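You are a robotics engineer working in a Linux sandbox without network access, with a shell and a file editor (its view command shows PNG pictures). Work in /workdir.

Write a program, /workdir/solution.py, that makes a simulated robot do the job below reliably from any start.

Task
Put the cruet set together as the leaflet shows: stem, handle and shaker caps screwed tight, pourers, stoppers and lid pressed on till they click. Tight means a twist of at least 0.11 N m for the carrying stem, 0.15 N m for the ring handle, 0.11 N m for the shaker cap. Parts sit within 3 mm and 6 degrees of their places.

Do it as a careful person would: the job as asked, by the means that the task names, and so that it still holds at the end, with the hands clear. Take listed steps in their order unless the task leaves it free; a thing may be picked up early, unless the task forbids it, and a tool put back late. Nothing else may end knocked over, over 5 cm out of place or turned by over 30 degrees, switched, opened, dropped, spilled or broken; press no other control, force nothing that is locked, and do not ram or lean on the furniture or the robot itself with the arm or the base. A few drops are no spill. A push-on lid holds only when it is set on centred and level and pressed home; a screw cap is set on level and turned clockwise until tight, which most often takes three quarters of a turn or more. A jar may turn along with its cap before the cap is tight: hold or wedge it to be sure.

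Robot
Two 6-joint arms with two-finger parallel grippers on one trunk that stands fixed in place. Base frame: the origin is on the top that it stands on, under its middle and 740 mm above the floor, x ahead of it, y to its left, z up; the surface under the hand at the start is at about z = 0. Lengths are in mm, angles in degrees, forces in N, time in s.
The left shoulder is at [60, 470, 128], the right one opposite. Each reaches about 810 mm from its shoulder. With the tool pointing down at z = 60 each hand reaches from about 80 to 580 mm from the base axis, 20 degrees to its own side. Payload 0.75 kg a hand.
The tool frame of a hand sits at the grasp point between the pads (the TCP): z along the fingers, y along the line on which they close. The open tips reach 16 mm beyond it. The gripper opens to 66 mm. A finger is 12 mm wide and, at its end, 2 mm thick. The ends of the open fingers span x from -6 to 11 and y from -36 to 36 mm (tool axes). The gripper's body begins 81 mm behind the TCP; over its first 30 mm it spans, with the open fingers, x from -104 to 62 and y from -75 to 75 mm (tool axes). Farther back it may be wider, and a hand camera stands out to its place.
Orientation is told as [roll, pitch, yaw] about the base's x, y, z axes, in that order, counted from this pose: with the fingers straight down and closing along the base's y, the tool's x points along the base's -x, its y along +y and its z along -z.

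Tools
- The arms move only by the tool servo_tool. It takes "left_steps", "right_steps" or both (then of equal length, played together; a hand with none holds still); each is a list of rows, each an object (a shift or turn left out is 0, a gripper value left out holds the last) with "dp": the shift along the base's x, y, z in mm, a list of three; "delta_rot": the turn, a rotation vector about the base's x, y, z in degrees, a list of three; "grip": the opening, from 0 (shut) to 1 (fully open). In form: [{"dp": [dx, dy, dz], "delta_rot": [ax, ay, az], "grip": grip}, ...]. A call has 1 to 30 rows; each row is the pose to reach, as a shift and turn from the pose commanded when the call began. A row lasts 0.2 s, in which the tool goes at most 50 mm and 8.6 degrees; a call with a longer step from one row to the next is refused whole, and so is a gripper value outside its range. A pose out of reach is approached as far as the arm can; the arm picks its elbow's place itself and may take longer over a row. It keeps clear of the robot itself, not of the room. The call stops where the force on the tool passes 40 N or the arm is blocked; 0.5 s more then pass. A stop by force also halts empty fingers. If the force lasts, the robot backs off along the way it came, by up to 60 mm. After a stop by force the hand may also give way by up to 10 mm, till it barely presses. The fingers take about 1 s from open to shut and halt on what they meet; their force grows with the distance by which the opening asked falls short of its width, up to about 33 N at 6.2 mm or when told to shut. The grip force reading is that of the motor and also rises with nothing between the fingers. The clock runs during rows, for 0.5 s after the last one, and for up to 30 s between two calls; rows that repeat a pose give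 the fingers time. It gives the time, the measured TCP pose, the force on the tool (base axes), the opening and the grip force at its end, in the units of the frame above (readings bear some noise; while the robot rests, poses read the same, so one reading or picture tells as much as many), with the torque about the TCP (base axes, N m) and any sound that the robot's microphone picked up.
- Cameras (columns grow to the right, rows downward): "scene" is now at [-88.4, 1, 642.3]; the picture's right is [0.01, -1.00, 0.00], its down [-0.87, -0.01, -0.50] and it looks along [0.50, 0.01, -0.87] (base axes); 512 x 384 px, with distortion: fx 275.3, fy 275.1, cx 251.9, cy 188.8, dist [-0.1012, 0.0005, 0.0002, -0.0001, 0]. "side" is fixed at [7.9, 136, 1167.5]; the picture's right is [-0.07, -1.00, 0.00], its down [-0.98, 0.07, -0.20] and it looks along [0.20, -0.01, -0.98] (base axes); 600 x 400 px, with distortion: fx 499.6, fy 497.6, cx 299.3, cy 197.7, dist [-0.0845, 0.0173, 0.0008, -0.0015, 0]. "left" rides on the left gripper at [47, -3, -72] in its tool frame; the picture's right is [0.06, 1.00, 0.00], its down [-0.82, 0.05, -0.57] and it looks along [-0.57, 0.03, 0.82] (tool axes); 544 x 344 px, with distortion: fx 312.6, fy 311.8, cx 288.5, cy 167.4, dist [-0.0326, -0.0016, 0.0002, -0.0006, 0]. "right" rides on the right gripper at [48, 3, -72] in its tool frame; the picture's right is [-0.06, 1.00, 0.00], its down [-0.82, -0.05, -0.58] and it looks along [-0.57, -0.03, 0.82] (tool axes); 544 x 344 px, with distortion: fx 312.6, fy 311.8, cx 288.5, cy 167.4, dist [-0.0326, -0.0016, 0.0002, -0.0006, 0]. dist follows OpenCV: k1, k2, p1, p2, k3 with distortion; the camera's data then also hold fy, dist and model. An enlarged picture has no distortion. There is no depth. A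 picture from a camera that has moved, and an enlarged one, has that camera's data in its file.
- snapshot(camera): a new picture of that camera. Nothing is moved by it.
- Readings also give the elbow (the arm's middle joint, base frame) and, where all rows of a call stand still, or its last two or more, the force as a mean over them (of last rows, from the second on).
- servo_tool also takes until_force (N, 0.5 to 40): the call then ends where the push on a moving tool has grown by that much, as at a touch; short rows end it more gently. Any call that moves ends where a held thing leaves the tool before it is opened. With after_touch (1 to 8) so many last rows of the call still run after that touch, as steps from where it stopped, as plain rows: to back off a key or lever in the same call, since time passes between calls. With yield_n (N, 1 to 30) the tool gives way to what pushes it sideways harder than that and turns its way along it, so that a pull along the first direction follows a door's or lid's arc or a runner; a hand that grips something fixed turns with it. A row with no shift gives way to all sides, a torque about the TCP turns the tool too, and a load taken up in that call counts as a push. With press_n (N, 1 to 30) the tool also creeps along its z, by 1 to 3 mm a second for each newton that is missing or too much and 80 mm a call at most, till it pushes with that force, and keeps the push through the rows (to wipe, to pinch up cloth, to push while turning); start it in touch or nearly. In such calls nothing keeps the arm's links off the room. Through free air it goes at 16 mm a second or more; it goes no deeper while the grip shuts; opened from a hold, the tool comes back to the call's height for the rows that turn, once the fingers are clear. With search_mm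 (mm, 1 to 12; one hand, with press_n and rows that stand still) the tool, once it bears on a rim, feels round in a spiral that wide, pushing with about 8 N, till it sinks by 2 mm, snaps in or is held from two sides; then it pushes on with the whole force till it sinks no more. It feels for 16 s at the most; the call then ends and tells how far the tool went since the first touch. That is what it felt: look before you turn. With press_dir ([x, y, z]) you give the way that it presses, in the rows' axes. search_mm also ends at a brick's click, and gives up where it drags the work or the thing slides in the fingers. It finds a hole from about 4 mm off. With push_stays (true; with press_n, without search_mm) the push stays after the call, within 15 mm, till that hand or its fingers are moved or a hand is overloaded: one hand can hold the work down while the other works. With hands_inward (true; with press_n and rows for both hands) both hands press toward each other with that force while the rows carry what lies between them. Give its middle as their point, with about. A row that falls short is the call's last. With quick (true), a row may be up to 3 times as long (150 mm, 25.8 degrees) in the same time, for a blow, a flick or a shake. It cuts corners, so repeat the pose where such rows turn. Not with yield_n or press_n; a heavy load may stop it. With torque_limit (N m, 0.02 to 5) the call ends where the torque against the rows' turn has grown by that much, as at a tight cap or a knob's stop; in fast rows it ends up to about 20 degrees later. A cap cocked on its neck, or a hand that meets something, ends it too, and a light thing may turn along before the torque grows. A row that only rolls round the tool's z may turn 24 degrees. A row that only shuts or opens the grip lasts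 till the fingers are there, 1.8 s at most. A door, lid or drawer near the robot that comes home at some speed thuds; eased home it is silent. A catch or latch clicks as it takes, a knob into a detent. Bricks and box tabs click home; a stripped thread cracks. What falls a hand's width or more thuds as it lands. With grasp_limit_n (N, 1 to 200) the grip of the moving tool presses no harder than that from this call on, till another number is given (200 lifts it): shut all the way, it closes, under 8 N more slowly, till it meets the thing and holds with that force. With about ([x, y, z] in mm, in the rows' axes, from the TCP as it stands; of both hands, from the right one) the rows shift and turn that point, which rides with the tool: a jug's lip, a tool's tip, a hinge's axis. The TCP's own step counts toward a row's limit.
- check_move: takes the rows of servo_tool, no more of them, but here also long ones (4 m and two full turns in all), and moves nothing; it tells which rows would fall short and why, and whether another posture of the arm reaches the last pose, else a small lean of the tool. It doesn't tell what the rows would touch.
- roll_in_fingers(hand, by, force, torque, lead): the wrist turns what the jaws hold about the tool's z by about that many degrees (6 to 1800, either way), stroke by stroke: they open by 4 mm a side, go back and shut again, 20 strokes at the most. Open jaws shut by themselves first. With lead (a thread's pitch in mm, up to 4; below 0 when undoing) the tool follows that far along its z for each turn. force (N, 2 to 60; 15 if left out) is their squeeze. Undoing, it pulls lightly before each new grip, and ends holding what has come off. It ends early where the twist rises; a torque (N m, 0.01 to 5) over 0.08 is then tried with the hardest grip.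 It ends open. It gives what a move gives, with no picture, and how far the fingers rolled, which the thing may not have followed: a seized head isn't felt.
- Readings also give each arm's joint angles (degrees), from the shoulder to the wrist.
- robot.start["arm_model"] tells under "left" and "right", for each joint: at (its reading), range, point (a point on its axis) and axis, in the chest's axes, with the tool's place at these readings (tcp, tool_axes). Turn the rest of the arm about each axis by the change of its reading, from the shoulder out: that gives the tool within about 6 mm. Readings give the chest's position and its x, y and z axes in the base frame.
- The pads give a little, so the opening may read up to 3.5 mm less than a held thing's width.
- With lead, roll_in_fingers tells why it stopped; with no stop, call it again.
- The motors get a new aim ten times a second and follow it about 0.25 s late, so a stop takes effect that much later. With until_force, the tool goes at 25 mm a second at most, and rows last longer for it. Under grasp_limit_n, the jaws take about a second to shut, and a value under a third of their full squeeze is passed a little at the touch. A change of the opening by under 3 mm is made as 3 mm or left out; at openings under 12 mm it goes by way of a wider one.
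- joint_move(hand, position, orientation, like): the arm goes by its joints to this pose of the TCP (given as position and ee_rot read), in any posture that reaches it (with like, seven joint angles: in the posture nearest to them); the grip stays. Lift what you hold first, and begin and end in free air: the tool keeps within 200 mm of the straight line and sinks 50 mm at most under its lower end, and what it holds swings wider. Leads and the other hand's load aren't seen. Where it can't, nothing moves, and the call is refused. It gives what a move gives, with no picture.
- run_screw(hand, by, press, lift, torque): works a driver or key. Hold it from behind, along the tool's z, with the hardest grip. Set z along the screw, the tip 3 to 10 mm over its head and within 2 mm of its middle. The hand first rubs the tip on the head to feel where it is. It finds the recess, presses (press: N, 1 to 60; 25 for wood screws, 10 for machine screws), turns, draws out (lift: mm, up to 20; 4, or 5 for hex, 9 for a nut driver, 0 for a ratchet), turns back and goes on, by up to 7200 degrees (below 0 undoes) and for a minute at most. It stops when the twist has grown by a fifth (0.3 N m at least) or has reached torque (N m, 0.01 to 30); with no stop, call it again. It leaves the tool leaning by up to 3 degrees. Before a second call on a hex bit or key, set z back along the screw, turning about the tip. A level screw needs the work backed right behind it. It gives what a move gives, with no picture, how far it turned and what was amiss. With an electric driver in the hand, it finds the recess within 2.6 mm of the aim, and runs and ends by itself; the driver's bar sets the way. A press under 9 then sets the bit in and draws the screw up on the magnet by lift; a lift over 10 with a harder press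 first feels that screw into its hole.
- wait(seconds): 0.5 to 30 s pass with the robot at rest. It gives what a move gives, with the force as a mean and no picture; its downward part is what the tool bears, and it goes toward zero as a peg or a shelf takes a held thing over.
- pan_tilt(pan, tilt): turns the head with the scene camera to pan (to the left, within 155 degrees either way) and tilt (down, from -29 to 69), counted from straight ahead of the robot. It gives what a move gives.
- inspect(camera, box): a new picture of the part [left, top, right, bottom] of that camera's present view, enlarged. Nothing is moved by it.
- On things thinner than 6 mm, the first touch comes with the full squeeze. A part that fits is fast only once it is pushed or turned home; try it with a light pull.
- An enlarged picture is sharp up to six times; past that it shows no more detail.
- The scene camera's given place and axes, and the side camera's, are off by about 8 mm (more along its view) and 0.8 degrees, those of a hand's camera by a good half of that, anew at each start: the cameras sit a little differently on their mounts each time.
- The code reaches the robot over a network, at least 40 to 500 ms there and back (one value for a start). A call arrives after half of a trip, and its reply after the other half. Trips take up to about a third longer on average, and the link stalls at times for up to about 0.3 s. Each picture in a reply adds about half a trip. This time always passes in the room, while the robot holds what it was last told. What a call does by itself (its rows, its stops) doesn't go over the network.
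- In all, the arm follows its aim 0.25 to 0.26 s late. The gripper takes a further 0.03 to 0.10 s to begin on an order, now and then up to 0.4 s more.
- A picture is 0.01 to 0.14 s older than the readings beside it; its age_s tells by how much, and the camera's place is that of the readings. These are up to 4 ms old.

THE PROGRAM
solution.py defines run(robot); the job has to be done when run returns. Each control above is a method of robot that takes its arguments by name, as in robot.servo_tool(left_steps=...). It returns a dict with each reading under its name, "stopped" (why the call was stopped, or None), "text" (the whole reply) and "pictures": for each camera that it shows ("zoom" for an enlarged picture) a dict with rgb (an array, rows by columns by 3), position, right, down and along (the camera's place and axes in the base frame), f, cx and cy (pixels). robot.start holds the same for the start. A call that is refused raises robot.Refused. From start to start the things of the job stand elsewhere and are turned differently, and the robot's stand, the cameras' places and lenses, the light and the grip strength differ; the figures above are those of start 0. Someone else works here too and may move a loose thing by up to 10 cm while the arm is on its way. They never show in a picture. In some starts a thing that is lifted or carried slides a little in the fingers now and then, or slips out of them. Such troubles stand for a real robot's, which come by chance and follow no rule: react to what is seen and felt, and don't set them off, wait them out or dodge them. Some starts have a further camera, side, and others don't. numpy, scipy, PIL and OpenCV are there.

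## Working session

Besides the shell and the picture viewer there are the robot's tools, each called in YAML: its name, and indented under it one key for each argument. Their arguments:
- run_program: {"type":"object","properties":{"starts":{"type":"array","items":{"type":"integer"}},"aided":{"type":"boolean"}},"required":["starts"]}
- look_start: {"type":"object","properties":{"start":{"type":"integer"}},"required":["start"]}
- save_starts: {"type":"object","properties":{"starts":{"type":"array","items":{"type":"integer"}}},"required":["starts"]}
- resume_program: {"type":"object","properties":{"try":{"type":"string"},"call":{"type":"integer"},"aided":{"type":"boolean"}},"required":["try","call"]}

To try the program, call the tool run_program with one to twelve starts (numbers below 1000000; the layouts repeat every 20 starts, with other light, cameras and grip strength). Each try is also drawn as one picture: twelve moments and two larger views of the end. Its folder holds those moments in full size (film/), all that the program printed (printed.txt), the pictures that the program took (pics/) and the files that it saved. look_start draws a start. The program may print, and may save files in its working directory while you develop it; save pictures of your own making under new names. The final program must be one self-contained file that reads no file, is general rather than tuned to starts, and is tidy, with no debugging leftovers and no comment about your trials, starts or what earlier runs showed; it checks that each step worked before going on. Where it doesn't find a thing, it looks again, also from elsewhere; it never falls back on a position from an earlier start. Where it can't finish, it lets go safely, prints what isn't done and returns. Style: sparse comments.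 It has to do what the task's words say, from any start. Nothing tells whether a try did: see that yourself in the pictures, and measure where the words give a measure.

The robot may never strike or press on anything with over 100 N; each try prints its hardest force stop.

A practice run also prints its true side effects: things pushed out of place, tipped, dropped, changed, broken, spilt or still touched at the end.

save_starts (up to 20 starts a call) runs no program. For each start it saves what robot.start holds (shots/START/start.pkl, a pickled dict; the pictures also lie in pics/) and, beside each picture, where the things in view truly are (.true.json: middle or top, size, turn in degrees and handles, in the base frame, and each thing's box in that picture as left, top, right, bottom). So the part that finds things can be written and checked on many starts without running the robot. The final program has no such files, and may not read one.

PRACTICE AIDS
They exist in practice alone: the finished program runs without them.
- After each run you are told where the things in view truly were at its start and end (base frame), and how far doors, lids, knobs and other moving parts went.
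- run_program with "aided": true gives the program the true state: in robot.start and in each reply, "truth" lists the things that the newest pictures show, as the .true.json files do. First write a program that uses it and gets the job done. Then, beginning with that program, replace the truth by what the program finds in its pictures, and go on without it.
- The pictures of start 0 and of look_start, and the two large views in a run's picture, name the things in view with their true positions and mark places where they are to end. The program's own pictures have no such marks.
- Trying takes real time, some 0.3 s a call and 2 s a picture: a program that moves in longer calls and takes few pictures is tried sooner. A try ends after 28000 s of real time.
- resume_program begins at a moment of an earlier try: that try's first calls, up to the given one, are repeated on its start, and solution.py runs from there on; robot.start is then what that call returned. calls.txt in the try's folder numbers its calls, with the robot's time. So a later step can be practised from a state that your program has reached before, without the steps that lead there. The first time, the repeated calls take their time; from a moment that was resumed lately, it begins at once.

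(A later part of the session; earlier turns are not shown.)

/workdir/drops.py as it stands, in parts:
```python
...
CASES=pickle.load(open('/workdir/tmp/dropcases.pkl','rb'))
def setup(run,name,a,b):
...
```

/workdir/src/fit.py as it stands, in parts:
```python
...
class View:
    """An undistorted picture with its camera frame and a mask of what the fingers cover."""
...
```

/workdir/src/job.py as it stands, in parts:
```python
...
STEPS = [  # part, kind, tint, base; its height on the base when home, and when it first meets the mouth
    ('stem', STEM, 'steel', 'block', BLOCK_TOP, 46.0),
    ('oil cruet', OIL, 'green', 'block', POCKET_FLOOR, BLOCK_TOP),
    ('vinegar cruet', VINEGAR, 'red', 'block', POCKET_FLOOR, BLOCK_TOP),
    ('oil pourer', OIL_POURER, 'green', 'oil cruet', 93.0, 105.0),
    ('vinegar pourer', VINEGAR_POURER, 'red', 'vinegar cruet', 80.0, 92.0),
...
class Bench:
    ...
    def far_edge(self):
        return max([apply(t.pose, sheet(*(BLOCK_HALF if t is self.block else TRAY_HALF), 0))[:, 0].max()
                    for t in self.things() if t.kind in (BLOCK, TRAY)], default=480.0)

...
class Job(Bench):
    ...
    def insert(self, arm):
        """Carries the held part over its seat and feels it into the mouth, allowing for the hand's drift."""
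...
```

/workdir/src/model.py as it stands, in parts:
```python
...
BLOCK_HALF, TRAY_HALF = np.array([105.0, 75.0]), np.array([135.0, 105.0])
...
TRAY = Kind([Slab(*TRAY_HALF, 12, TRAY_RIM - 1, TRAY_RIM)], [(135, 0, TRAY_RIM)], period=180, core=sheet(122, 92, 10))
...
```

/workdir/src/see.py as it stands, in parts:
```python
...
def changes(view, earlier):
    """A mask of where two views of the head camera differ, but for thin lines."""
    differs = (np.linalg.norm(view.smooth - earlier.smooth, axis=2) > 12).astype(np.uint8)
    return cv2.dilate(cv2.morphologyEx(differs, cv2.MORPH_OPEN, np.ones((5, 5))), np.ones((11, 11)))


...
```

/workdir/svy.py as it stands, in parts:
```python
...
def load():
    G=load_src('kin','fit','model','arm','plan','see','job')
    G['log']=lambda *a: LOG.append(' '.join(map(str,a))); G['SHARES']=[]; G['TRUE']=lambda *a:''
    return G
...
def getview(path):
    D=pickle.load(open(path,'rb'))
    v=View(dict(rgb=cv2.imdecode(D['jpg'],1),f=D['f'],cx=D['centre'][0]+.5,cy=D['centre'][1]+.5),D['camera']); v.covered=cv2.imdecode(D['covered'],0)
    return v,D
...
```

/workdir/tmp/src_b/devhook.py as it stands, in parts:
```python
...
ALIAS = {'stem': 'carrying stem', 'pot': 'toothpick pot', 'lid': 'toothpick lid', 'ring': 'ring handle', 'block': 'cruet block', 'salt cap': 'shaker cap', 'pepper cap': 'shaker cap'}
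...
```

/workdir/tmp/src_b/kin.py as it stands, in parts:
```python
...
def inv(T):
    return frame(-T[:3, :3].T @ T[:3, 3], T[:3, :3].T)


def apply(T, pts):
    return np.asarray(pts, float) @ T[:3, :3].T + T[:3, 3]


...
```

```bash
cd /workdir && grep -E "seek|STUDY|SHOVE|SETBACK|CHOOSE" runs/033_start1033/trace.txt | cut -c1-230 | head -70; cat stud.py; cat offl.py
```

```text
STUDY ring call 1094 views [1, 1, 1] 233 153 <ring 294,-71 z-4-60 y152 t153 err [0.1 0.2 0.3]>
SHOVE ring 18.3 right [337.5 -90.6  48.5 -45.    0.   20. ] [-0.9  0.3  0. ]
SETBACK no hold is found on the ring
   seek ring 0.43 (array([258.7, -66.7,  -0. ]), array([-0., -0.,  1.])) <ring 266,-61 z-8-62 y138 t149 err [-7.3 -5.7  3. ]>
   seek ring 0.62 (array([569. , 205.5,  -0.3]), array([0., 0., 1.])) <ring 266,-61 z-8-62 y138 t149 err [303.  266.5   2.7]>
STUDY ring call 1117 views [1, 1, 1] 50 95 <ring 266,-61 z-8-62 y138 t149 err [272.9 267.5  -3.1]>
CHOOSE ring left 12.5 12.5 73 [538.9 188.4  37.8 -89.8   0.  -22.1]  False
CHOOSE ring left 7.8 7.8 73 [548.6 182.5  43.5 -88.8   0.  -25.3]  False
SETBACK the ring is not between the fingers
   seek ring 0.42 (array([258.4, -67.3,  -0.1]), array([0., 0., 1.])) <ring 266,-61 z-8-62 y138 t149 err [-7.6 -6.3  2.9]>
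   seek ring 0.46 (array([589.8, 391.7,   0.1]), array([ 0., -0.,  1.])) <ring 266,-61 z-8-62 y138 t149 err [323.9 452.7   3.1]>
STUDY ring call 1147 views [1, 1, 1] 40 107 <ring 266,-61 z-8-62 y138 t149 err [327.5 457.2  -5.4]>
SETBACK the ring is not where it was seen
   seek ring 0.42 (array([258.8, -78.1,  -0.1]), array([-0., -0.,  1.])) <ring 266,-61 z-8-62 y138 t149 err [ -7.2 -17.1   2.9]>
   seek ring 0.6 (array([642.2, 208.6,  -0.1]), array([ 0., -0.,  1.])) <ring 266,-61 z-8-62 y138 t149 err [376.2 269.6   2.9]>
STUDY ring call 1159 views [1, 1] 62 108 <ring 266,-61 z-8-62 y138 t149 err [392.9 228.4 -40.4]>
SETBACK no hold is found on the ring
   seek ring 0.41 (array([262.4, -75.5,  -0.1]), array([ 0., -0.,  1.])) <ring 266,-61 z-8-62 y138 t149 err [ -3.6 -14.5   2.9]>
   seek ring 0.57 (array([672.7, 231.7,  -0.2]), array([0., 0., 1.])) <ring 266,-61 z-8-62 y138 t149 err [406.7 292.7   2.8]>
STUDY ring call 1168 views [1] 32 97 <ring 266,-61 z-8-62 y138 t149 err [378.  316.1 -35. ]>
SHOVE ring 91.9 left [649.1 297.1  14.6  -0.    0.  -20. ] [-0.2 -1.   0. ]
SETBACK no hold is found on the ring
   seek ring 0.42 (array([260.3, -82.9,  -0. ]), array([-0., -0.,  1.])) <ring 266,-61 z-8-62 y138 t149 err [ -5.7 -21.9   3. ]>
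   seek ring 0.46 (array([258.8, -78. ,  -0.1]), array([-0.,  0.,  1.])) <ring 266,-61 z-8-62 y138 t149 err [ -7.2 -17.    2.9]>
STUDY ring call 1191 views [1, 1, 1] 227 149 <ring 266,-61 z-8-62 y138 t149 err [0.9 0.4 0.3]>
SHOVE ring 16.5 right [ 300.2  -81.3   39.5 -135.     0.    20. ] [-0.9  0.3  0. ]
SETBACK no hold is found on the ring
   seek ring 0.46 (array([231.8, -57.6,   0.1]), array([-0., -0.,  1.])) <ring 233,-50 z-6-58 y131 t144 err [-1.2 -7.6  4.1]>
   seek ring 0.45 (array([230.2, -65.5,   0. ]), array([0., 0., 1.])) <ring 233,-50 z-6-58 y131 t144 err [ -2.8 -15.5   4. ]>
STUDY ring call 1215 views [1, 1, 1] 244 144 <ring 233,-50 z-6-58 y131 t144 err [-0.1  0.2 -0. ]>
SHOVE ring 7.2 right [ 182.   -39.9   38.2 -135.     0.    20. ] [ 0.9 -0.3  0. ]
SETBACK no hold is found on the ring
   seek ring 0.51 (array([233.2, -52.6,   0. ]), array([0., 0., 1.])) <ring 238,-64 z-6-20 y94 t97 err [-4.8 11.5 23. ]>
   seek ring 0.54 (array([264.5, -49.8,  11.4]), array([-1. , -0.3, -0.1])) <ring 238,-64 z-6-20 y94 t97 err [-2.1  5.8  0.7]>
STUDY ring call 1239 views [1, 1, 1] 321 97 <ring 238,-64 z-6-20 y94 t97 err [ 0.  -0.1 -0.7]>
SHOVE ring 10.5 right [281.1 -88.7  26.5 -90.    0.   20. ] [-0.9  0.3  0. ]
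SETBACK no hold is found on the ring
   seek ring 0.47 (array([212.7, -39.8,  -0.1]), array([0., 0., 1.])) <ring 214,-53 z-6-20 y90 t97 err [-1.3 13.2 22.9]>
   seek ring 0.53 (array([214.9, -20. ,  10.4]), array([-0.3, -0.9, -0.1])) <ring 214,-53 z-6-20 y90 t97 err [-8.9  4.8  0.4]>
STUDY ring call 1262 views [1, 1, 1] 331 97 <ring 214,-53 z-6-20 y90 t97 err [ 0.2 -0.7 -0.8]>
SHOVE ring 4.6 right [255.8 -71.1  28.8  45.    0.  -20. ] [-0.9  0.3  0. ]
SETBACK no hold is found on the ring
   seek ring 0.47 (array([186.9, -53.8,  -0. ]), array([0., 0., 1.])) <ring 199,-39 z-6-20 y85 t97 err [-12.1 -14.8  23. ]>
   seek ring 0.53 (array([209.4,  -7.8,   8.6]), array([-0.6, -0.8, -0.1])) <ring 199,-39 z-6-20 y85 t97 err [-6.4  6.3 -0.3]>
STUDY ring call 1284 views [1, 1, 1] 308 97 <ring 199,-39 z-6-20 y85 t97 err [ 0. -0. -1.]>
SHOVE ring 1.7 right [171.2   5.1  28.7  -0.    0.  -20. ] [ 0.5 -0.9  0. ]
SETBACK no hold is found on the ring
   seek ring 0.52 (array([185.7, -39.6,   0. ]), array([-0.,  0.,  1.])) <ring 200,-41 z-6-20 y85 t97 err [-14.3   1.4  23. ]>
   seek ring 0.53 (array([208.3, -10. ,  10.3]), array([-0.5, -0.8, -0.1])) <ring 200,-41 z-6-20 y85 t97 err [-7.8  5.9  0.2]>
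STUDY ring call 1306 views [1, 1, 1] 315 97 <ring 200,-41 z-6-20 y85 t97 err [-0.5  0.2 -1. ]>
SHOVE ring 4.5 right [242.8 -58.9  20.6  90.    0.  -20. ] [-0.9  0.3  0. ]
SETBACK no hold is found on the ring
   seek ring 0.56 (array([170.7, -10. ,   0.1]), array([0., 0., 1.])) <ring 176,-27 z-6-20 y86 t97 err [-5.3 17.  23.1]>
   seek ring 0.59 (array([207.2, -22.8,  10.7]), array([-1. , -0. , -0.1])) <ring 176,-27 z-6-20 y86 t97 err [1.5 3.  0.1]>
STUDY ring call 1328 views [1, 1, 1] 317 97 <ring 176,-27 z-6-20 y86 t97 err [-0.3 -0.7 -0.9]>
CHOOSE ring right 88.8 91.0 65 [191.8 -28.7  19.9  -3.7   0.  -31.7]  (array([ 205.5, -129.3,   10.4]), array([-0.2,  1. , -0.1]))
SHOVE ring 1.0 right [163.5  19.1  26.7 135.    0.   20. ] [ 0.2 -1.   0. ]
SETBACK no hold is found on the ring
"""offline test of study(): python3 stud.py k n [filter]"""
from svy import *
def loadstudy(path):
    D=pickle.load(open(path,'rb')); views=[]
    for d in D['views']:
        v=View(dict(rgb=cv2.imdecode(d['jpg'],1),f=d['f'],cx=d['centre'][0]+.5,cy=d['centre'][1]+.5),d['camera']); v.covered=cv2.imdecode(d['covered'],0); views.append(v)
    j=bench(); poses={n:T for n,k,T in D['things']}; j.block.pose=poses['block']
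    for t,T in zip(j.trays,[T for n,k,T in D['things'] if n=='tray']): t.pose=T
    for t,T in zip(j.cups,[T for n,k,T in D['things'] if n=='cup']): t.pose=T
    for n,p in j.parts.items(): p.pose=poses.get(n)
    p=j.parts[D['name']]; p.held_before=True; j.setbacks=1
    t=min(D['truth'][ALIAS.get(p.name,p.name)],key=lambda t:np.linalg.norm(p.middle-t['centre']))
    return j,p,views,t
def study(path):
    j,p,views,t=loadstudy(path); it=iter(views+[None]*3); j.peer=lambda *a: next(it); t0=time.process_time(); LOG.clear(); G['STUDIED']=lambda *a:''
    try: j.study(p)
    except Setback: return j,p,views,f'LOST {LOG[-1]} true {t["centre"]} t{t["tilt"]}'
    e=p.middle-t['centre']; tilt=angle(p.pose[:3,2],Z); ok=np.linalg.norm(e)<8 and abs(tilt-t['tilt'])<6
    return j,p,views,f'{"ok" if ok else "OFF"} {LOG[-1]} err {e.round()} tilt {tilt:.0f}/{t["tilt"]} yaw {bearing(p.pose[:,2]):.0f}/{t["yaw"]} cpu {time.process_time()-t0:.0f}'
def sheet_of(items,out,scale=.7,fit=True):
    ims=[]
    for path in items:
        j,p,views,text=study(path) if fit else (*loadstudy(path)[:3],'')
        print(path[14:],text)
        for v in views: ims.append(draw(v,[(p.kind.shapes,p.pose,(255,0,255))] if fit and p.pose is not None else []))
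    mont(ims,out,3,scale)
def tp(run,n): return f'/workdir/runs/{run}/fits/t{n:04d}.pkl'
if __name__=='__main__':
    k,n=(int(a) for a in sys.argv[1:3])
    ps=[p for p in sorted(glob.glob('/workdir/runs/0*/fits/t*.pkl')) if len(sys.argv)<4 or re.search(sys.argv[3],p+' '+pickle.load(open(p,'rb'))['name'])]
    for path in ps[k::n]: print(path[14:].replace('_start',' ').replace('/fits/t',' ')[:-4],study(path)[3],flush=True)
"""offline: restore(run, tag) gives a Job from a checkpoint"""
from svy import *
def restore(run,tag):
    class R:
        start=pickle.load(open('/workdir/shots/0/start.pkl','rb'))
    job=Job(R()); S=pickle.load(open(f'/workdir/runs/{run}/cp_{tag}.pkl','rb')); get=lambda n: n and job.parts.get(n,job.block)
    for t,T in zip((job.block,*job.trays,*job.cups),S['flat']): t.pose=T
    for n,s in S['parts'].items(): p=job.parts[n]; p.pose,p.base,p.place,p.turned,p.snapped,p.done,p.held_before=s[0],get(s[1]),*(s+s[-1:])[2:7]
    for a,s in zip(job.arms,S['arms']): a.offsets,a.mount,a.nominal=s[:3]
    return job
```

```bash
cd /workdir && grep -hE "^STUDY" runs/03[0-2]_*/trace.txt runs/03[45]_*/trace.txt | cut -c1-200 | awk '{print}' | head -120
```

```text
STUDY stem call 87 views [1, 1, 1] 239 1 <stem 366,119 z4-134 y-85 t0 err [ 1.7 -3.2  0.1]>
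STUDY oil cruet call 273 views [1, 1, 1] 404 0 <oil cruet 352,196 z4-109 y-119 t0 err [ 2.6 -2.9  0.4]>
STUDY vinegar cruet call 378 views [1, 1, 1] 370 91 <vinegar cruet 275,-274 z-6-62 y80 t90 err [-2.4 -2.2 -0.1]>
STUDY oil pourer call 443 views [1, 1, 1] 227 64 <oil pourer 265,268 z-6-44 y-59 t63 err [ 1.4 -3.9 -0.8]>
STUDY vinegar pourer call 547 views [1, 1, 1] 242 58 <vinegar pourer 325,-207 z-7-45 y-11 t58 err [-0.6 -3.9 -0.4]>
STUDY oil stopper call 644 views [1, 1, 1] 166 90 <oil stopper 328,145 z2-22 y-125 t90 err [ 1.  -3.3 -3.8]>
STUDY vinegar stopper call 764 views [1, 1, 1] 174 90 <vinegar stopper 328,-310 z2-22 y-155 t90 err [-2.1 -5.7 -3.1]>
STUDY salt shaker call 871 views [1, 1, 1] 241 81 <salt shaker 254,187 z4-46 y1 t82 err [ 2.1 -2.9 -1. ]>
STUDY pepper shaker call 937 views [1, 1, 1] 270 90 <pepper shaker 339,-359 z4-38 y-9 t90 err [-3.7 -5.7 -1.8]>
STUDY salt cap call 1002 views [1, 1, 1] 197 0 <salt cap 209,200 z4-19 y-116 t0 err [ 1.1 -2.7 -0.4]>
STUDY pepper cap call 1117 views [1, 1, 1] 201 0 <pepper cap 215,-306 z4-19 y-86 t0 err [-2.7 -1.3 -0.2]>
STUDY pot call 1236 views [1, 1, 1] 269 100 <pot 166,151 z-3-52 y-137 t82 err [ 1.3 -3.2 -1.9]>
STUDY lid call 1328 views [1, 1, 1] 179 1 <lid 217,-253 z4-23 y-91 t0 err [-2.  -2.  -0.8]>
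STUDY lid call 1742 views [1, 1, 1] 179 1 <lid 241,-258 z4-23 y-61 t0 err [-1.4 -2.4 -0.7]>
STUDY lid call 2347 views [1, 1, 1] 176 1 <lid 241,-258 z4-23 y47 t0 err [-1.2 -2.5 -0.8]>
STUDY ring call 3003 views [1, 1, 1] 168 81 <ring 418,-205 z3-31 y-64 t82 err [-0.5 -5.3 -0.1]>
STUDY stem call 86 views [1, 1, 1] 86 80 <stem 310,124 z-7-42 y12 t100 err [ 3.7 12.4  1.7]>
STUDY stem call 184 views [1, 1, 1] 245 101 <stem 310,129 z-7-43 y12 t101 err [ 5.7  1.  -1.1]>
STUDY oil cruet call 347 views [1, 1, 1] 378 0 <oil cruet 267,249 z4-109 y-116 t0 err [ 5.1  1.  -0.3]>
STUDY vinegar cruet call 443 views [1, 1, 1] 360 93 <vinegar cruet 386,-168 z-11-57 y59 t92 err [ 3.  -3.9 -1.2]>
STUDY oil pourer call 543 views [1, 1, 1] 222 64 <oil pourer 159,332 z-3-41 y-29 t64 err [ 4.5  0.1 -1.3]>
STUDY vinegar pourer call 624 views [1, 1, 1] 236 92 <vinegar pourer 147,-318 z-2-36 y69 t92 err [ 0.7 -0.8 -2.1]>
STUDY oil stopper call 725 views [1, 1, 1] 147 91 <oil stopper 152,228 z2-22 y48 t90 err [ 2.2  0.3 -4.4]>
STUDY vinegar stopper call 826 views [1, 1, 1] 149 89 <vinegar stopper 245,-252 z1-23 y77 t88 err [ 2.6 -3.5 -3.9]>
STUDY salt shaker call 912 views [1, 1, 1] 285 1 <salt shaker 91,296 z4-66 y-64 t0 err [4.3 0.3 0.2]>
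STUDY salt shaker call 994 views [1, 1, 1] 261 1 <salt shaker 196,178 z4-66 y170 t0 err [ 4.5 -0.1 -0.7]>
STUDY pepper shaker call 1058 views [1, 1, 1] 217 88 <pepper shaker 150,-261 z4-38 y-168 t90 err [ 1.3 -0.6 -2.7]>
STUDY salt cap call 1144 views [1, 1, 1] 161 0 <salt cap 101,224 z4-19 y-107 t0 err [ 4.4 -0.2 -0.2]>
STUDY pepper cap call 1258 views [1, 1, 1] 186 0 <pepper cap 89,-229 z4-19 y-79 t0 err [ 0.8  0.8 -0.2]>
STUDY pot call 1368 views [1, 1, 1] 206 92 <pot 22,82 z-5-37 y-73 t90 err [ 5.3 -1.7 -0.6]>
STUDY lid call 1460 views [1, 1, 1] 179 2 <lid 98,-149 z4-24 y-76 t2 err [ 2.7  1.5 -0.1]>
STUDY lid call 1831 views [1, 1, 1] 182 0 <lid 138,-180 z4-23 y-34 t0 err [ 2.4  0.1 -0.9]>
STUDY lid call 2446 views [1, 1, 1] 182 0 <lid 198,-160 z4-23 y168 t0 err [ 2.4 -0.7 -1. ]>
STUDY ring call 3090 views [1, 1, 1] 117 109 <ring 320,-151 z-9-38 y-52 t108 err [ 0.9  1.7 -2.9]>
STUDY ring call 3118 views [1, 1, 1] 118 109 <ring 325,-155 z-8-37 y-60 t109 err [ 1.4  1.6 -3.1]>
STUDY ring call 3143 views [1, 1, 1] 180 108 <ring 328,-155 z-8-37 y-60 t109 err [ 2.5 -3.7 -2.8]>
STUDY stem call 87 views [1, 1, 1] -33 69 <stem 340,80 z-4-76 y-158 t67 err [10.1  3.  -5.8]>
STUDY stem call 103 views [1, 1, 1] -5 75 <stem 340,80 z-4-76 y-158 t67 err [ 6.6 -8.4 -9.6]>
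STUDY stem call 119 views [1, 1, 1] -59 85 <stem 340,80 z-4-76 y-158 t67 err [  5.7 -15.9 -24.1]>
STUDY stem call 135 views [1, 1, 1] 185 67 <stem 340,80 z-4-76 y-158 t67 err [6.2 2.9 1.6]>
STUDY stem call 164 views [1, 1, 1] -49 83 <stem 336,80 z-4-75 y-137 t66 err [ 12.5  -0.5 -10.3]>
STUDY stem call 180 views [1, 1, 1] -31 77 <stem 336,80 z-4-75 y-137 t66 err [ 8.7  0.5 -8.9]>
STUDY stem call 196 views [1, 1, 1] 160 67 <stem 336,80 z-4-75 y-137 t66 err [5.9 2.7 0.9]>
STUDY oil cruet call 334 views [1, 1, 1] 318 1 <oil cruet 360,290 z4-109 y-100 t0 err [2.  2.4 2.2]>
STUDY vinegar cruet call 414 views [1, 1, 1] 377 0 <vinegar cruet 396,-249 z4-96 y-127 t0 err [4.1 1.1 2.9]>
STUDY oil pourer call 503 views [1, 1, 1] 158 64 <oil pourer 225,209 z-6-43 y-42 t64 err [ 2.4  0.1 -0.7]>
STUDY vinegar pourer call 591 views [1, 1, 1] 245 92 <vinegar pourer 257,-341 z-3-37 y-141 t92 err [ 3.5  1.9 -0.1]>
STUDY oil stopper call 684 views [1, 1, 1] 157 90 <oil stopper 339,274 z2-22 y154 t90 err [ 1.2  3.3 -1.7]>
STUDY vinegar stopper call 772 views [1, 1, 1] 158 92 <vinegar stopper 370,-163 z2-22 y94 t90 err [ 6.7 -1.1 -1.9]>
STUDY salt shaker call 877 views [1, 1, 1] -40 89 <salt shaker 253,337 z4-47 y-94 t90 err [-2.   6.4 -6.3]>
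STUDY salt shaker call 891 views [1, 1, 1] 40 89 <salt shaker 253,337 z4-47 y-94 t90 err [1.2 0.3 0.9]>
STUDY salt shaker call 916 views [1, 1, 1] -24 89 <salt shaker 255,343 z4-49 y-94 t90 err [-0.3  2.1 -9.7]>
STUDY salt shaker call 930 views [1, 1, 1] -16 88 <salt shaker 255,343 z4-49 y-94 t90 err [ 1.1 -0.4 -1.2]>
STUDY salt shaker call 944 views [1, 1, 1] -63 93 <salt shaker 255,343 z4-49 y-94 t90 err [-83.3   2.3  -7.3]>
STUDY salt shaker call 960 views [1, 1, 1] -65 113 <salt shaker 255,343 z4-49 y-94 t90 err [-10.9   2.7   2. ]>
STUDY salt shaker call 974 views [1, 1, 1] -94 89 <salt shaker 255,343 z4-49 y-94 t90 err [-73.2 -30.6   2. ]>
STUDY pepper shaker call 1012 views [1, 1, 1] 315 68 <pepper shaker 277,-296 z3-59 y-176 t71 err [ 4.2 -0.1 -0.1]>
STUDY pepper cap call 1088 views [1, 1, 1] 88 2 <pepper cap 263,-183 z4-19 y88 t180 err [5.4 0.7 2.6]>
STUDY pepper cap call 1513 views [1, 1, 1] 99 175 <pepper cap 274,-181 z4-19 y-80 t180 err [4.4 1.1 1.1]>
STUDY pepper cap call 1653 views [1, 1, 1] 135 90 <pepper cap 296,-401 z-4-34 y-30 t90 err [2.5 1.6 1.2]>
STUDY pepper cap call 1714 views [1, 1, 1] 108 179 <pepper cap 295,-396 z-1-31 y-155 t142 err [-3.9 10.7 -6.6] old>
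STUDY pepper cap call 1861 views [1, 1, 1] 12 106 <pepper cap 310,-17 z35-50 y-27 t0 err [ 30.4 -62.  -30. ]>
STUDY pepper cap call 1884 views [1, 1, 1] 10 81 <pepper cap 310,-17 z35-50 y-27 t0 err [ 35.1 -56.1 -26.6]>
STUDY pot call 1928 views [1, 1, 1] 219 89 <pot 326,92 z-6-38 y123 t90 err [5.7 3.6 0.1]>
STUDY lid call 1993 views [1, 1, 1] 78 13 <lid 227,-125 z-3-34 y117 t154 err [ 5.2  0.5 -5.2]>
STUDY lid call 2175 views [1, 1, 1] 138 1 <lid 242,-47 z83-102 y37 t180 err [ 6.   1.7 -6.2]>
STUDY ring call 2347 views [1, 1, 1] 213 1 <ring 383,-196 z4-64 y-93 t0 err [5.1 0.4 1.4]>
STUDY stem call 87 views [1, 1, 1] 81 92 <stem 342,54 z-9-39 y148 t98 err [17.1  5.8 -1.3]>
STUDY oil cruet call 232 views [1, 1, 1] 391 0 <oil cruet 347,240 z4-109 y-99 t0 err [ 3.6 -0.2 -1. ]>
STUDY oil cruet call 261 views [1, 1, 1] 373 0 <oil cruet 347,239 z4-109 y-105 t0 err [ 3.9  0.1 -1.1]>
STUDY vinegar cruet call 326 views [1, 1, 1] 294 109 <vinegar cruet 461,-328 z-19-70 y-75 t110 err [ 2.6 -2.  -2.3]>
STUDY oil pourer call 413 views [1, 1, 1] -86 65 <oil pourer 388,190 z-7-44 y-44 t63 err [ 4.6 -5.7  5.3]>
STUDY oil pourer call 427 views [1, 1, 1] 267 63 <oil pourer 388,190 z-7-44 y-44 t63 err [ 3.2 -0.1 -2.1]>
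STUDY vinegar pourer call 587 views [1, 1, 1] 251 1 <vinegar pourer 288,-360 z5-42 y-85 t0 err [ 2.6 -2.5 -2.2]>
STUDY oil stopper call 669 views [1, 1, 1] 104 90 <oil stopper 253,340 z-2-18 y-58 t90 err [ 3.4 -0.9 -1.5]>
STUDY vinegar stopper call 746 views [1, 1, 1] 127 91 <vinegar stopper 285,-284 z2-22 y-101 t90 err [ 4.1 -1.9 -2.4]>
STUDY vinegar stopper call 765 views [1, 1, 1] 130 92 <vinegar stopper 379,-277 z2-22 y-97 t90 err [ 3.9 -2.9 -3.2]>
STUDY salt shaker call 864 views [1, 1, 1] 191 89 <salt shaker 284,147 z4-38 y63 t90 err [ 2.7 -1.3 -2.5]>
STUDY pepper shaker call 949 views [1, 1, 1] 268 74 <pepper shaker 210,-393 z4-53 y-88 t75 err [ 3.1 -1.8 -2.1]>
STUDY pepper shaker call 963 views [1, 1, 1] 292 75 <pepper shaker 210,-393 z4-53 y-88 t75 err [ 3.1 -1.9 -1.9]>
STUDY pepper shaker call 977 views [1, 1, 1] 284 75 <pepper shaker 210,-393 z4-53 y-88 t75 err [ 2.8 -2.  -1.8]>
STUDY pepper shaker call 991 views [1, 1, 1] 291 75 <pepper shaker 210,-393 z4-53 y-88 t75 err [ 2.9 -1.9 -1.8]>
STUDY pepper shaker call 1005 views [1, 1, 1] 291 75 <pepper shaker 210,-393 z4-53 y-88 t75 err [ 2.7 -1.6 -2. ]>
STUDY pepper shaker call 1019 views [1, 1, 1] 285 75 <pepper shaker 210,-393 z4-53 y-88 t75 err [ 2.7 -1.8 -1.9]>
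STUDY pepper shaker call 1033 views [1, 1, 1] 286 75 <pepper shaker 210,-393 z4-53 y-88 t75 err [ 3.2 -1.9 -1.8]>
STUDY pepper shaker call 1047 views [1, 1, 1] 292 75 <pepper shaker 210,-393 z4-53 y-88 t75 err [ 3.  -1.7 -2. ]>
STUDY salt cap call 1085 views [1, 1, 1] 166 0 <salt cap 246,166 z4-19 y-105 t0 err [ 3.  -1.3 -0.4]>
STUDY pot call 1209 views [1, 1, 1] 289 1 <pot 230,105 z4-74 y-101 t0 err [ 3.7 -0.8  0.6]>
STUDY lid call 1277 views [1, 1, 1] 85 93 <lid 241,-381 z-3-44 y-133 t94 err [ 3.4 -2.3 -2. ]>
STUDY ring call 1356 views [1, 1, 1] 237 85 <ring 409,-219 z2-29 y-42 t85 err [ 3.8 -1.8 -1.9]>
STUDY ring call 1403 views [1, 1, 1] 248 96 <ring 306,-233 z-2-24 y12 t97 err [ 4.3 -1.9 -1.4]>
STUDY stem call 88 views [1, 1, 1] 278 91 <stem 399,148 z-2-29 y-89 t91 err [2.7 0.1 0.1]>
STUDY vinegar pourer call 419 views [1, 1, 1] 220 92 <vinegar pourer 423,-334 z-1-36 y122 t92 err [ 0.3 -0.3 -0.4]>
STUDY pepper shaker call 632 views [1, 1, 1] 176 91 <pepper shaker 362,-326 z4-38 y-61 t90 err [ 0.3 -0.4 -1.8]>
STUDY pepper shaker call 681 views [1, 1, 1] 253 90 <pepper shaker 273,-165 z0-34 y57 t90 err [ 3.2 -2.9 -3.3]>
STUDY pepper shaker call 707 views [1, 1, 1] 249 90 <pepper shaker 274,-164 z0-34 y58 t90 err [ 2.6 -3.  -3. ]>
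STUDY pepper shaker call 731 views [1, 1, 1] 231 90 <pepper shaker 274,-164 z0-34 y58 t90 err [ 2.6 -2.8 -2.9]>
STUDY pepper shaker call 756 views [1, 1, 1] 253 90 <pepper shaker 274,-163 z0-34 y60 t90 err [ 3.2 -3.1 -2.7]>
STUDY pepper shaker call 781 views [1, 1, 1] 273 90 <pepper shaker 275,-164 z0-34 y64 t90 err [ 3.1 -3.1 -2.7]>
STUDY pepper shaker call 807 views [1, 1, 1] 271 90 <pepper shaker 275,-164 z0-34 y64 t90 err [ 2.9 -3.  -2.9]>
STUDY pepper shaker call 833 views [1, 1, 1] 264 90 <pepper shaker 275,-164 z0-34 y64 t90 err [ 3.2 -2.7 -2.6]>
STUDY pot call 986 views [1, 1, 1] 321 0 <pot 312,133 z4-74 y-110 t0 err [ 2.6 -0.4  0.3]>
STUDY oil pourer call 287 views [1, 1, 1] 143 64 <oil pourer 273,213 z-3-41 y-56 t64 err [-3.  -0.1 -0.8]>
STUDY pepper shaker call 555 views [1, 1, 1] 293 87 <pepper shaker 236,-196 z4-42 y-20 t86 err [-5.9 -0.5 -2.6]>
STUDY salt cap call 628 views [1, 1, 1] 168 0 <salt cap 255,243 z4-19 y-85 t0 err [-3.2 -0.2  0.1]>
STUDY ring call 929 views [1, 1, 1] 250 82 <ring 470,-172 z2-31 y-53 t83 err [-5.1 -2.4  0.7]>
STUDY oil cruet call 207 views [1, 1, 1] 465 0 <oil cruet 354,204 z4-109 y-122 t0 err [ 4.2 -1.7 -0.1]>
STUDY pepper cap call 711 views [1, 1, 1] 186 0 <pepper cap 208,-267 z4-19 y-103 t0 err [-0.2 -2.   0.5]>
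STUDY pot call 833 views [1, 1, 1] 282 90 <pot 164,76 z-7-39 y-79 t90 err [ 2.8 -1.5  0.9]>
STUDY ring call 961 views [1, 1, 1] 243 83 <ring 406,-225 z2-31 y-57 t83 err [-0.1 -3.1 -0.1]>
STUDY stem call 87 views [1, 1, 1] 196 99 <stem 372,67 z-9-42 y-172 t99 err [-0.2  1.9  0.2]>
STUDY vinegar pourer call 339 views [1, 1, 1] 256 92 <vinegar pourer 314,-352 z0-34 y-7 t92 err [ 2.1 -0.4 -0.3]>
STUDY salt cap call 595 views [1, 1, 1] 191 180 <salt cap 195,142 z4-19 y-11 t180 err [-0.   0.3  0.3]>
STUDY ring call 896 views [1, 1, 1] 56 152 <ring 377,-195 z-2-47 y-94 t86 err [1.6 4.3 5.7]>
STUDY ring call 925 views [1, 1, 1] 165 10 <ring 374,-195 z-2-47 y-90 t86 err [ 1.8  6.3 -6.6]>
STUDY ring call 949 views [1, 1, 1] 154 0 <ring 374,-195 z-2-47 y-90 t86 err [ 1.8  7.8 -6.3]>
STUDY ring call 973 views [1, 1, 1] 159 30 <ring 374,-195 z-2-47 y-90 t86 err [ 1.9  4.3 -5. ]>
STUDY ring call 1000 views [1, 1, 1] 149 3 <ring 375,-196 z-2-47 y-90 t86 err [ 0.8  7.8 -6.2]>
STUDY ring call 1024 views [1, 1, 1] 158 3 <ring 375,-196 z-2-47 y-90 t86 err [ 0.9  7.9 -5.8]>
STUDY ring call 1048 views [1, 1, 1] 159 7 <ring 375,-196 z-2-47 y-90 t86 err [ 1.   7.5 -5.9]>
```

```bash
cd /workdir && ls runs/033_start1033/fits/s*.pkl | head -5; cat svy.py | head -40; cat > tmp/x.py <<'E'
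import sys; sys.path.insert(0,'/workdir')
from svy import *
ps=sorted(glob.glob('/workdir/runs/033_start1033/fits/s*.pkl'))[:2]
vs=[]
for p in ps:
    d=pickle.load(open(p,'rb'))
    v=View(dict(rgb=cv2.imdecode(d['jpg'],1),f=d['f'],cx=d['centre'][0]+.5,cy=d['centre'][1]+.5),d['camera']); vs.append(v)
m=changes(vs[1],vs[0])
a=vs[0].rgb.copy(); b=vs[1].rgb.copy(); c=b.copy(); c[m>0]=(c[m>0]*0.5+[120,0,0]).astype(np.uint8)
im=np.vstack([a,c]); cv2.imwrite('/workdir/tmp/v.png',cv2.resize(im[...,::-1],None,fx=.7,fy=.7,interpolation=cv2.INTER_AREA)); print(im.shape,ps)
E
python3 - < tmp/x.py
```

```text
runs/033_start1033/fits/s1085.pkl
runs/033_start1033/fits/s1109.pkl
runs/033_start1033/fits/s1139.pkl
runs/033_start1033/fits/s1155.pkl
runs/033_start1033/fits/s1166.pkl
"""offline test of the head survey: python3 svy.py [k n] ; prints only what is wrong"""
import sys, glob, pickle, time, os, re
sys.path.insert(0,'/workdir')
import cv2, numpy as np
cv2.setNumThreads(1)
from dev import load_src, draw, mont
LOG=[]
def load():
    G=load_src('kin','fit','model','arm','plan','see','job')
    G['log']=lambda *a: LOG.append(' '.join(map(str,a))); G['SHARES']=[]; G['TRUE']=lambda *a:''
    return G
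G=load(); globals().update({k:v for k,v in G.items() if not k.startswith('__')})
ALIAS = {'stem': 'carrying stem', 'pot': 'toothpick pot', 'lid': 'toothpick lid', 'ring': 'ring handle', 'block': 'cruet block', 'salt cap': 'shaker cap', 'pepper cap': 'shaker cap'}
def getview(path):
    D=pickle.load(open(path,'rb'))
    v=View(dict(rgb=cv2.imdecode(D['jpg'],1),f=D['f'],cx=D['centre'][0]+.5,cy=D['centre'][1]+.5),D['camera']); v.covered=cv2.imdecode(D['covered'],0)
    return v,D
def bench():
    class R:
        start=pickle.load(open('/workdir/shots/0/start.pkl','rb'))
    return Bench(R())
def trial(path):
    LOG.clear()
    v,D=getview(path); T=D['truth']; b=bench(); t0=time.process_time()
    b.survey(v)
    t=T['cruet block'][0]; after=refine([v],BLOCK.shapes,b.block.pose,belief(12,[1,1,8]))
    true=standing([*t['centre'][:2],0],t['yaw']); notes=[]
    if abs(wrap(bearing(true[:,0])-bearing(after.pose[:,0])))>5: notes.append('BLOCK YAW')
    v.camera=true@inv(after.pose)@v.camera; b.block.pose=true
    for x in (*b.trays,*b.parts.values()): x.pose=None
    LOG.clear(); b.survey(v)
    for n,p in b.parts.items():
        if p.pose is None: notes.append(f'{n} MISSING'); continue
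        t=min(T[ALIAS.get(n,n)],key=lambda t:np.linalg.norm(p.middle-t['centre'])); e=p.middle-t['centre']
        if np.linalg.norm(e)>9 or (t['tilt']<20)!=(p.pose[2,2]>.9): notes.append(f'{n} off {e.round()} up={(p.pose[2,2]>.9)}/{t["tilt"]}')
    for names,d in ((('carrying stem','toothpick pot','salt shaker'),(0,0)),(('ring handle','toothpick lid','pepper shaker'),(0,0))):
        c=np.array([T[n][0]['centre'][:2] for n in names]); mid=(c[0]+c[2])/2; yaw=T[names[2]][0]['yaw']+90
        ok=[t for t in b.trays if t.pose is not None and np.linalg.norm(t.pose[:2,3]-mid)<22 and abs(wrap(bearing(t.pose[:,0])-yaw,180))<4]
        if not ok: notes.append(f'tray {mid} wrong')
    notes+=[l.strip() for l in LOG if 'survey tray' in l and float(l.split()[-1])<0.8]
(1366, 1264, 3) ['/workdir/runs/033_start1033/fits/s1085.pkl', '/workdir/runs/033_start1033/fits/s1109.pkl']
```

View /workdir/tmp/v.png

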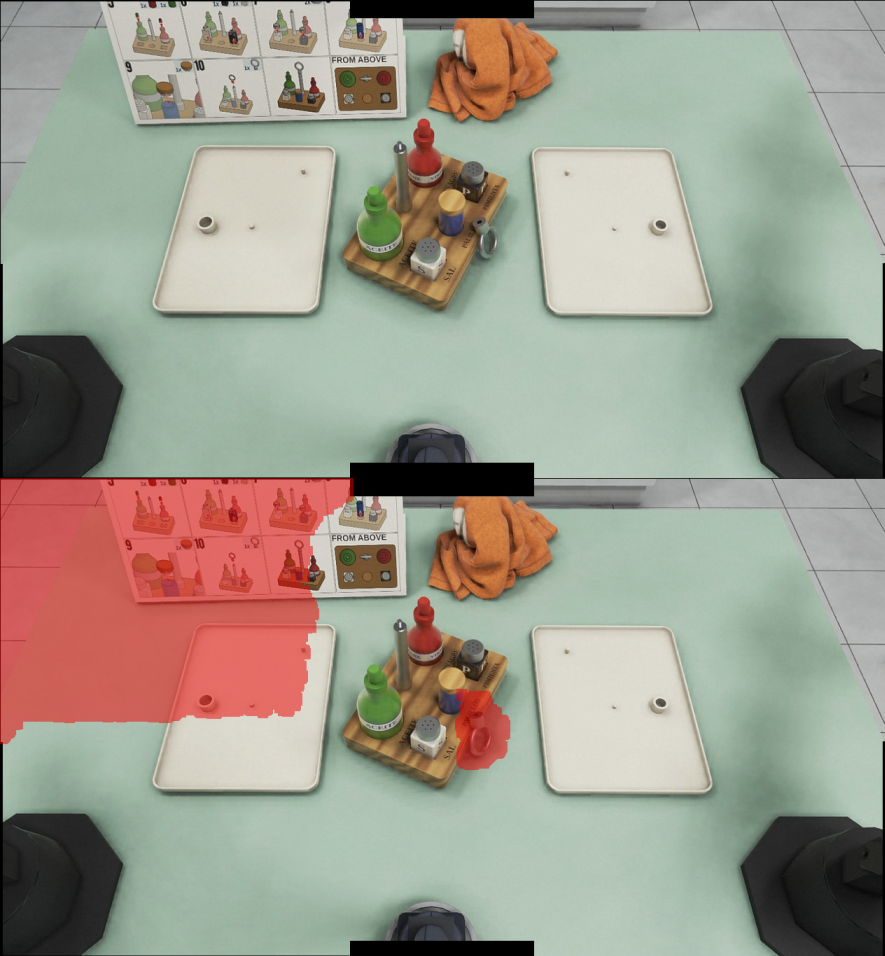

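```bash
cd /workdir && cat drops.py; cat > tmp/x.py <<'E'
import sys; sys.path.insert(0,'/workdir')
from svy import *
ps=sorted(glob.glob('/workdir/runs/033_start1033/fits/s*.pkl'))
vs=[getview(p)[0] for p in ps]
for v in vs[1:]:
    r=v.smooth/np.maximum(vs[0].smooth,1)
    print([np.median(r[y-40:y+40,x-40:x+40],axis=(0,1)).round(3).tolist()[1] for y in (120,560) for x in (150,630,1100)])
E
python3 - < tmp/x.py; grep -n "def changes" tmp/final_a.py; diff <(cat tmp/src_a/job.py) src/job.py | wc -l
```

```text
"""offline test of the head's search for dropped parts: python3 drops.py k n [filter]"""
from svy import *
CASES=pickle.load(open('/workdir/tmp/dropcases.pkl','rb'))
def setup(run,name,a,b):
    va,A=getview(f'/workdir/runs/{run}/fits/s{a:04d}.pkl'); vb,B=getview(f'/workdir/runs/{run}/fits/s{b:04d}.pkl')
    j=bench(); trays=[T for n,k,T in A['things'] if n=='tray']; poses={n:T for n,k,T in A['things']}
    j.block.pose=poses['block']
    for t,T in zip(j.trays,trays): t.pose=T
    done=True
    for n,p in j.parts.items():
        done=done and n!=name
        p.pose=poses.get(n)
        if done and p.pose is not None: p.base=p.seat.base; p.place=inv(p.base.pose)@p.pose; p.done=p.held_before=True
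    p=j.parts[name]; p.pose=None; p.held_before=True; j.setbacks=1; j.earlier=va
    return j,p,vb,B
def case(run,name,a,b,_=None):
    LOG.clear(); j,p,vb,B=setup(run,name,a,b); t0=time.process_time(); j.survey(vb); cpu=time.process_time()-t0
    T=B['truth'].get(ALIAS.get(name,name),[]); T=[t for t in T if t['n']>b-7]
    sh=[re.search(r' (\d\.\d+)',l)[1] for l in LOG if l.startswith('   seek '+name)]
    und=[n for n,q in j.parts.items() if q.held_before and q is not p and not q.done]
    if not T: return f'{run} {name}: no truth, found {p.pose is not None and p.middle.round()} {sh}',False,j,vb
    if p.pose is None: return f'{run} {name}: MISSING {sh} true {[(t["centre"],t["tilt"]) for t in T]} cpu {cpu:.0f}',False,j,vb
    t=min(T,key=lambda t:np.linalg.norm(p.middle-t['centre'])); e=p.middle-t['centre']; tilt=angle(p.pose[:3,2],Z)
    ok=np.linalg.norm(e)<9 and abs(tilt-t['tilt'])<9 and not und
    return f'{run} {name}: {"ok" if ok else "OFF"} {sh} err {e.round()} tilt {tilt:.0f}/{t["tilt"]} at {t["centre"]} cpu {cpu:.0f} {und or ""}',ok,j,vb
if __name__=='__main__':
    k,n=(int(a) for a in sys.argv[1:3])
    cs=[c for c in CASES if len(sys.argv)<4 or re.search(sys.argv[3],c[0]+' '+c[1])]
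    for c in cs[k::n]: print(case(*c)[0],flush=True)
[1.0779999494552612, 0.9990000128746033, 1.0010000467300415, 1.0019999742507935, 1.0, 1.0010000467300415]
[1.0889999866485596, 1.0329999923706055, 1.003000020980835, 0.9929999709129333, 1.0, 0.9929999709129333]
[1.0920000076293945, 1.034999966621399, 1.003999948501587, 0.996999979019165, 1.0, 0.9929999709129333]
[1.1160000562667847, 1.1050000190734863, 1.003999948501587, 0.9919999837875366, 1.0, 0.9929999709129333]
[1.1200000047683716, 1.1399999856948853, 1.003000020980835, 0.9869999885559082, 0.9990000128746033, 0.9890000224113464]
[1.11899995803833, 1.1419999599456787, 1.0010000467300415, 0.9900000095367432, 0.9990000128746033, 0.996999979019165]
[1.11899995803833, 1.1369999647140503, 1.0019999742507935, 0.9900000095367432, 0.9990000128746033, 0.9959999918937683]
[1.11899995803833, 1.1390000581741333, 1.0, 0.9890000224113464, 0.9990000128746033, 1.003999948501587]
[1.11899995803833, 1.1360000371932983, 1.0019999742507935, 0.9900000095367432, 0.9990000128746033, 1.0010000467300415]
[1.11899995803833, 1.1380000114440918, 1.0019999742507935, 0.9919999837875366, 0.9990000128746033, 0.9950000047683716]
[1.11899995803833, 1.1399999856948853, 1.0019999742507935, 0.9890000224113464, 0.9990000128746033, 0.9909999966621399]
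206
```

```bash
cd /workdir && cat > tmp/x.py <<'E'
import sys; sys.path.insert(0,'/workdir')
from drops import *
from offl import restore
# where dropped parts came to rest, against the far edge of the trays
for c in CASES:
    j,p,vb,B=setup(*c[:4])
    T=[t for t in B['truth'].get(ALIAS.get(c[1],c[1]),[]) if t['n']>c[3]-7]
    if T and max(t['centre'][0] for t in T)>j.far_edge()-25: print(c[0],c[1],round(j.far_edge()),[t['centre'] for t in T])
print(len(CASES))
import json
for s in range(20):
    try: D=json.load(open(glob.glob(f'/workdir/shots/{s}/pics/*scene*.true.json')[0]))
    except Exception as e: print(s,e); continue
    D=D['things'] if isinstance(D,dict) else D
    known=('cruet','pourer','stopper','shaker','stem','toothpick','ring')
    far=max(t['centre'][0] for t in D if any(k in t['name'] for k in known) and 'centre' in t)
    print(s,round(far),[(t['name'],[round(v) for v in t['centre']],[round(v) for v in t['size']]) for t in D if 'size' in t and not any(k in t['name'] for k in known)])
E
python3 - < tmp/x.py 2>&1 | cut -c1-330
```

```text
028_start262 ring 525 [[539.0, -231.0, 7.0]]
030_start334 oil pourer 458 [[582.0, -2.0, 15.0]]
030_start339 ring 416 [[419.0, -231.0, 14.0]]
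72
0 377 [('parts tray', [285, 201, 9], [210, 270, 17])]
1 384 [('parts tray', [296, -273, 9], [210, 270, 17])]
2 480 [('parts tray', [391, 208, 9], [210, 270, 17])]
3 270 []
4 431 [('parts tray', [341, -244, 9], [210, 270, 17])]
5 370 [('parts tray', [275, -297, 9], [210, 270, 17])]
6 379 [('parts tray', [285, 195, 9], [210, 270, 17])]
7 379 [('parts tray', [289, -313, 9], [210, 270, 17])]
8 380 [('parts tray', [280, 200, 9], [210, 270, 17])]
9 383 [('parts tray', [293, -250, 9], [210, 270, 17])]
10 273 []
11 370 [('parts tray', [280, 200, 9], [210, 270, 17])]
12 371 [('parts tray', [280, -250, 9], [210, 270, 17])]
13 420 [('parts tray', [330, 250, 9], [210, 270, 17])]
14 420 [('parts tray', [330, -300, 9], [210, 270, 17])]
15 423 [('parts tray', [330, 300, 9], [210, 270, 17])]
16 376 [('parts tray', [275, 191, 9], [210, 270, 17])]
17 472 [('parts tray', [382, 204, 9], [210, 270, 17])]
18 423 [('parts tray', [332, 198, 9], [210, 270, 17])]
19 368 [('parts tray', [284, 205, 9], [210, 270, 17])]
```

```bash
cd /workdir && cat > tmp/x.py <<'E'
import sys; sys.path.insert(0,'/workdir')
from svy import *
order=[s[0] for s in STEPS]
n=0
for run in sorted(glob.glob('/workdir/runs/02[3-8]_start*')+glob.glob('/workdir/runs/03[0-2]_start*')):
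    ps=sorted(glob.glob(run+'/fits/s*.pkl'))
    if len(ps)<3: continue
    n+=1
    tr=open(run+'/trace.txt').read()
    cps={m[1].replace('_',' '):int(m[2]) for m in reversed(list(re.finditer(r'CHECKPOINT (\S+) call (\d+)',tr)))}
    last={}
    for p in ps[1:]:
        D=pickle.load(open(p,'rb')); call=int(p[-8:-4])
        trays=[T for nn,k,T in D['things'] if nn=='tray']
        for name,v in D['truth'].items():
            own=[k for k in order if ALIAS.get(k,k)==name]
            if len(own)>1 or not v or v[0]['n']<call-7: continue
            c=np.array(v[0]['centre'])
            if name in last and np.linalg.norm((c-last[name])[:2])>15:
                rel=[np.abs(apply(inv(T),c)[:2]) for T in trays]
                on=any(np.all(r<TRAY_HALF) for r in rel)
                if not own or call<=cps.get(own[0],1e9)+8 or (on and np.linalg.norm((c-last[name])[:2])<105 and c[2]<70 and abs(c[2]-last[name][2])<1 and not run.split('/')[-1].startswith('03')):
                    print(run[14:],name,call,last[name],'->',c,'on tray' if on else 'OFF TRAY')
            last[name]=c
print(n)
E
python3 - < tmp/x.py 2>&1 | cut -c1-200 | tail -50
```

```text
028_start269 vinegar stopper 514 [ 291. -220.   12.] -> [ 357. -296.   12.] on tray
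028_start278 oil cruet 189 [406. 245.  57.] -> [411. 226.  57.] on tray
028_start278 toothpick lid 324 [ 234. -222.   14.] -> [ 214. -211.   14.] on tray
030_start300 leaflet 802 [575. 264. 133.] -> [615. 267. 133.] OFF TRAY
030_start332 parts tray 157 [ 280. -250.    9.] -> [278. 249.   9.] on tray
030_start332 oil pourer 181 [311. 247.  17.] -> [309. 227.  17.] on tray
030_start332 parts tray 181 [278. 249.   9.] -> [ 280. -250.    9.] on tray
030_start332 parts tray 249 [ 280. -250.    9.] -> [278. 249.   9.] on tray
030_start332 parts tray 294 [278. 249.   9.] -> [ 280. -250.    9.] on tray
030_start332 parts tray 761 [ 279. -252.    9.] -> [278. 250.   9.] on tray
030_start332 parts tray 835 [278. 250.   9.] -> [ 279. -252.    9.] on tray
030_start333 vinegar stopper 335 [ 364. -219.   12.] -> [ 287. -209.   12.] on tray
030_start336 oil pourer 81 [320. 173.  17.] -> [287. 233.  17.] on tray
030_start338 parts tray 1343 [ 316. -277.    9.] -> [ 299. -294.    9.] on tray
030_start338 parts tray 1362 [ 299. -294.    9.] -> [ 311. -283.    9.] on tray
030_start338 parts tray 1383 [ 311. -283.    9.] -> [ 335. -263.    9.] on tray
030_start338 parts tray 1402 [ 335. -263.    9.] -> [ 349. -250.    9.] on tray
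031_start1000 oil cruet 79 [357. 249.  57.] -> [356. 225.  57.] on tray
031_start1000 toothpick pot 79 [203. 135.  39.] -> [191. 125.  39.] on tray
031_start1000 oil pourer 79 [277. 260.  24.] -> [276. 243.  24.] on tray
031_start1000 oil stopper 79 [280. 200.  15.] -> [274. 183.  15.] on tray
031_start1000 vinegar pourer 370 [ 277. -315.   17.] -> [ 288. -328.   17.] on tray
031_start1003 parts tray 176 [ 182. -230.    9.] -> [180. 250.   9.] on tray
031_start1003 parts tray 435 [180. 250.   9.] -> [ 182. -230.    9.] on tray
031_start1003 parts tray 535 [ 182. -230.    9.] -> [180. 250.   9.] on tray
031_start1003 parts tray 692 [180. 250.   9.] -> [ 182. -230.    9.] on tray
031_start1003 parts tray 904 [ 181. -233.    9.] -> [180. 250.   9.] on tray
031_start1003 parts tray 1050 [180. 250.   9.] -> [ 181. -233.    9.] on tray
031_start1003 parts tray 1136 [ 181. -233.    9.] -> [180. 250.   9.] on tray
031_start1003 parts tray 1250 [180. 250.   9.] -> [ 181. -233.    9.] on tray
031_start1003 parts tray 1360 [ 181. -233.    9.] -> [180. 250.   9.] on tray
031_start1003 parts tray 1452 [180. 250.   9.] -> [ 181. -233.    9.] on tray
031_start1003 parts tray 1667 [ 181. -233.    9.] -> [180. 250.   9.] on tray
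031_start1003 parts tray 1823 [180. 250.   9.] -> [ 181. -233.    9.] on tray
031_start1003 parts tray 2234 [ 181. -233.    9.] -> [180. 250.   9.] on tray
031_start1003 parts tray 2438 [180. 250.   9.] -> [ 181. -233.    9.] on tray
031_start1009 vinegar pourer 406 [ 262. -319.   17.] -> [ 249. -327.   17.] on tray
032_start1024 parts tray 56 [340. 245.   9.] -> [ 341. -244.    9.] on tray
032_start1024 parts tray 336 [ 341. -244.    9.] -> [340. 246.   9.] on tray
032_start1024 parts tray 384 [340. 246.   9.] -> [ 340. -245.    9.] on tray
032_start1024 toothpick lid 547 [ 255. -183.   14.] -> [ 263. -169.   14.] on tray
032_start1024 parts tray 620 [ 339. -245.    9.] -> [339. 246.   9.] on tray
032_start1024 parts tray 729 [339. 246.   9.] -> [ 339. -245.    9.] on tray
032_start1028 vinegar pourer 227 [ 260. -316.   17.] -> [ 258. -301.   17.] on tray
032_start1028 vinegar stopper 341 [ 306. -291.   12.] -> [ 266. -240.   12.] on tray
032_start1033 parts tray 1138 [329. 250.   9.] -> [ 328. -251.    9.] on tray
032_start1033 parts tray 1180 [ 328. -251.    9.] -> [329. 250.   9.] on tray
032_start1033 parts tray 1208 [329. 250.   9.] -> [ 328. -251.    9.] on tray
032_start1034 oil stopper 359 [290. 239.  12.] -> [297. 269.  12.] on tray
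78
```

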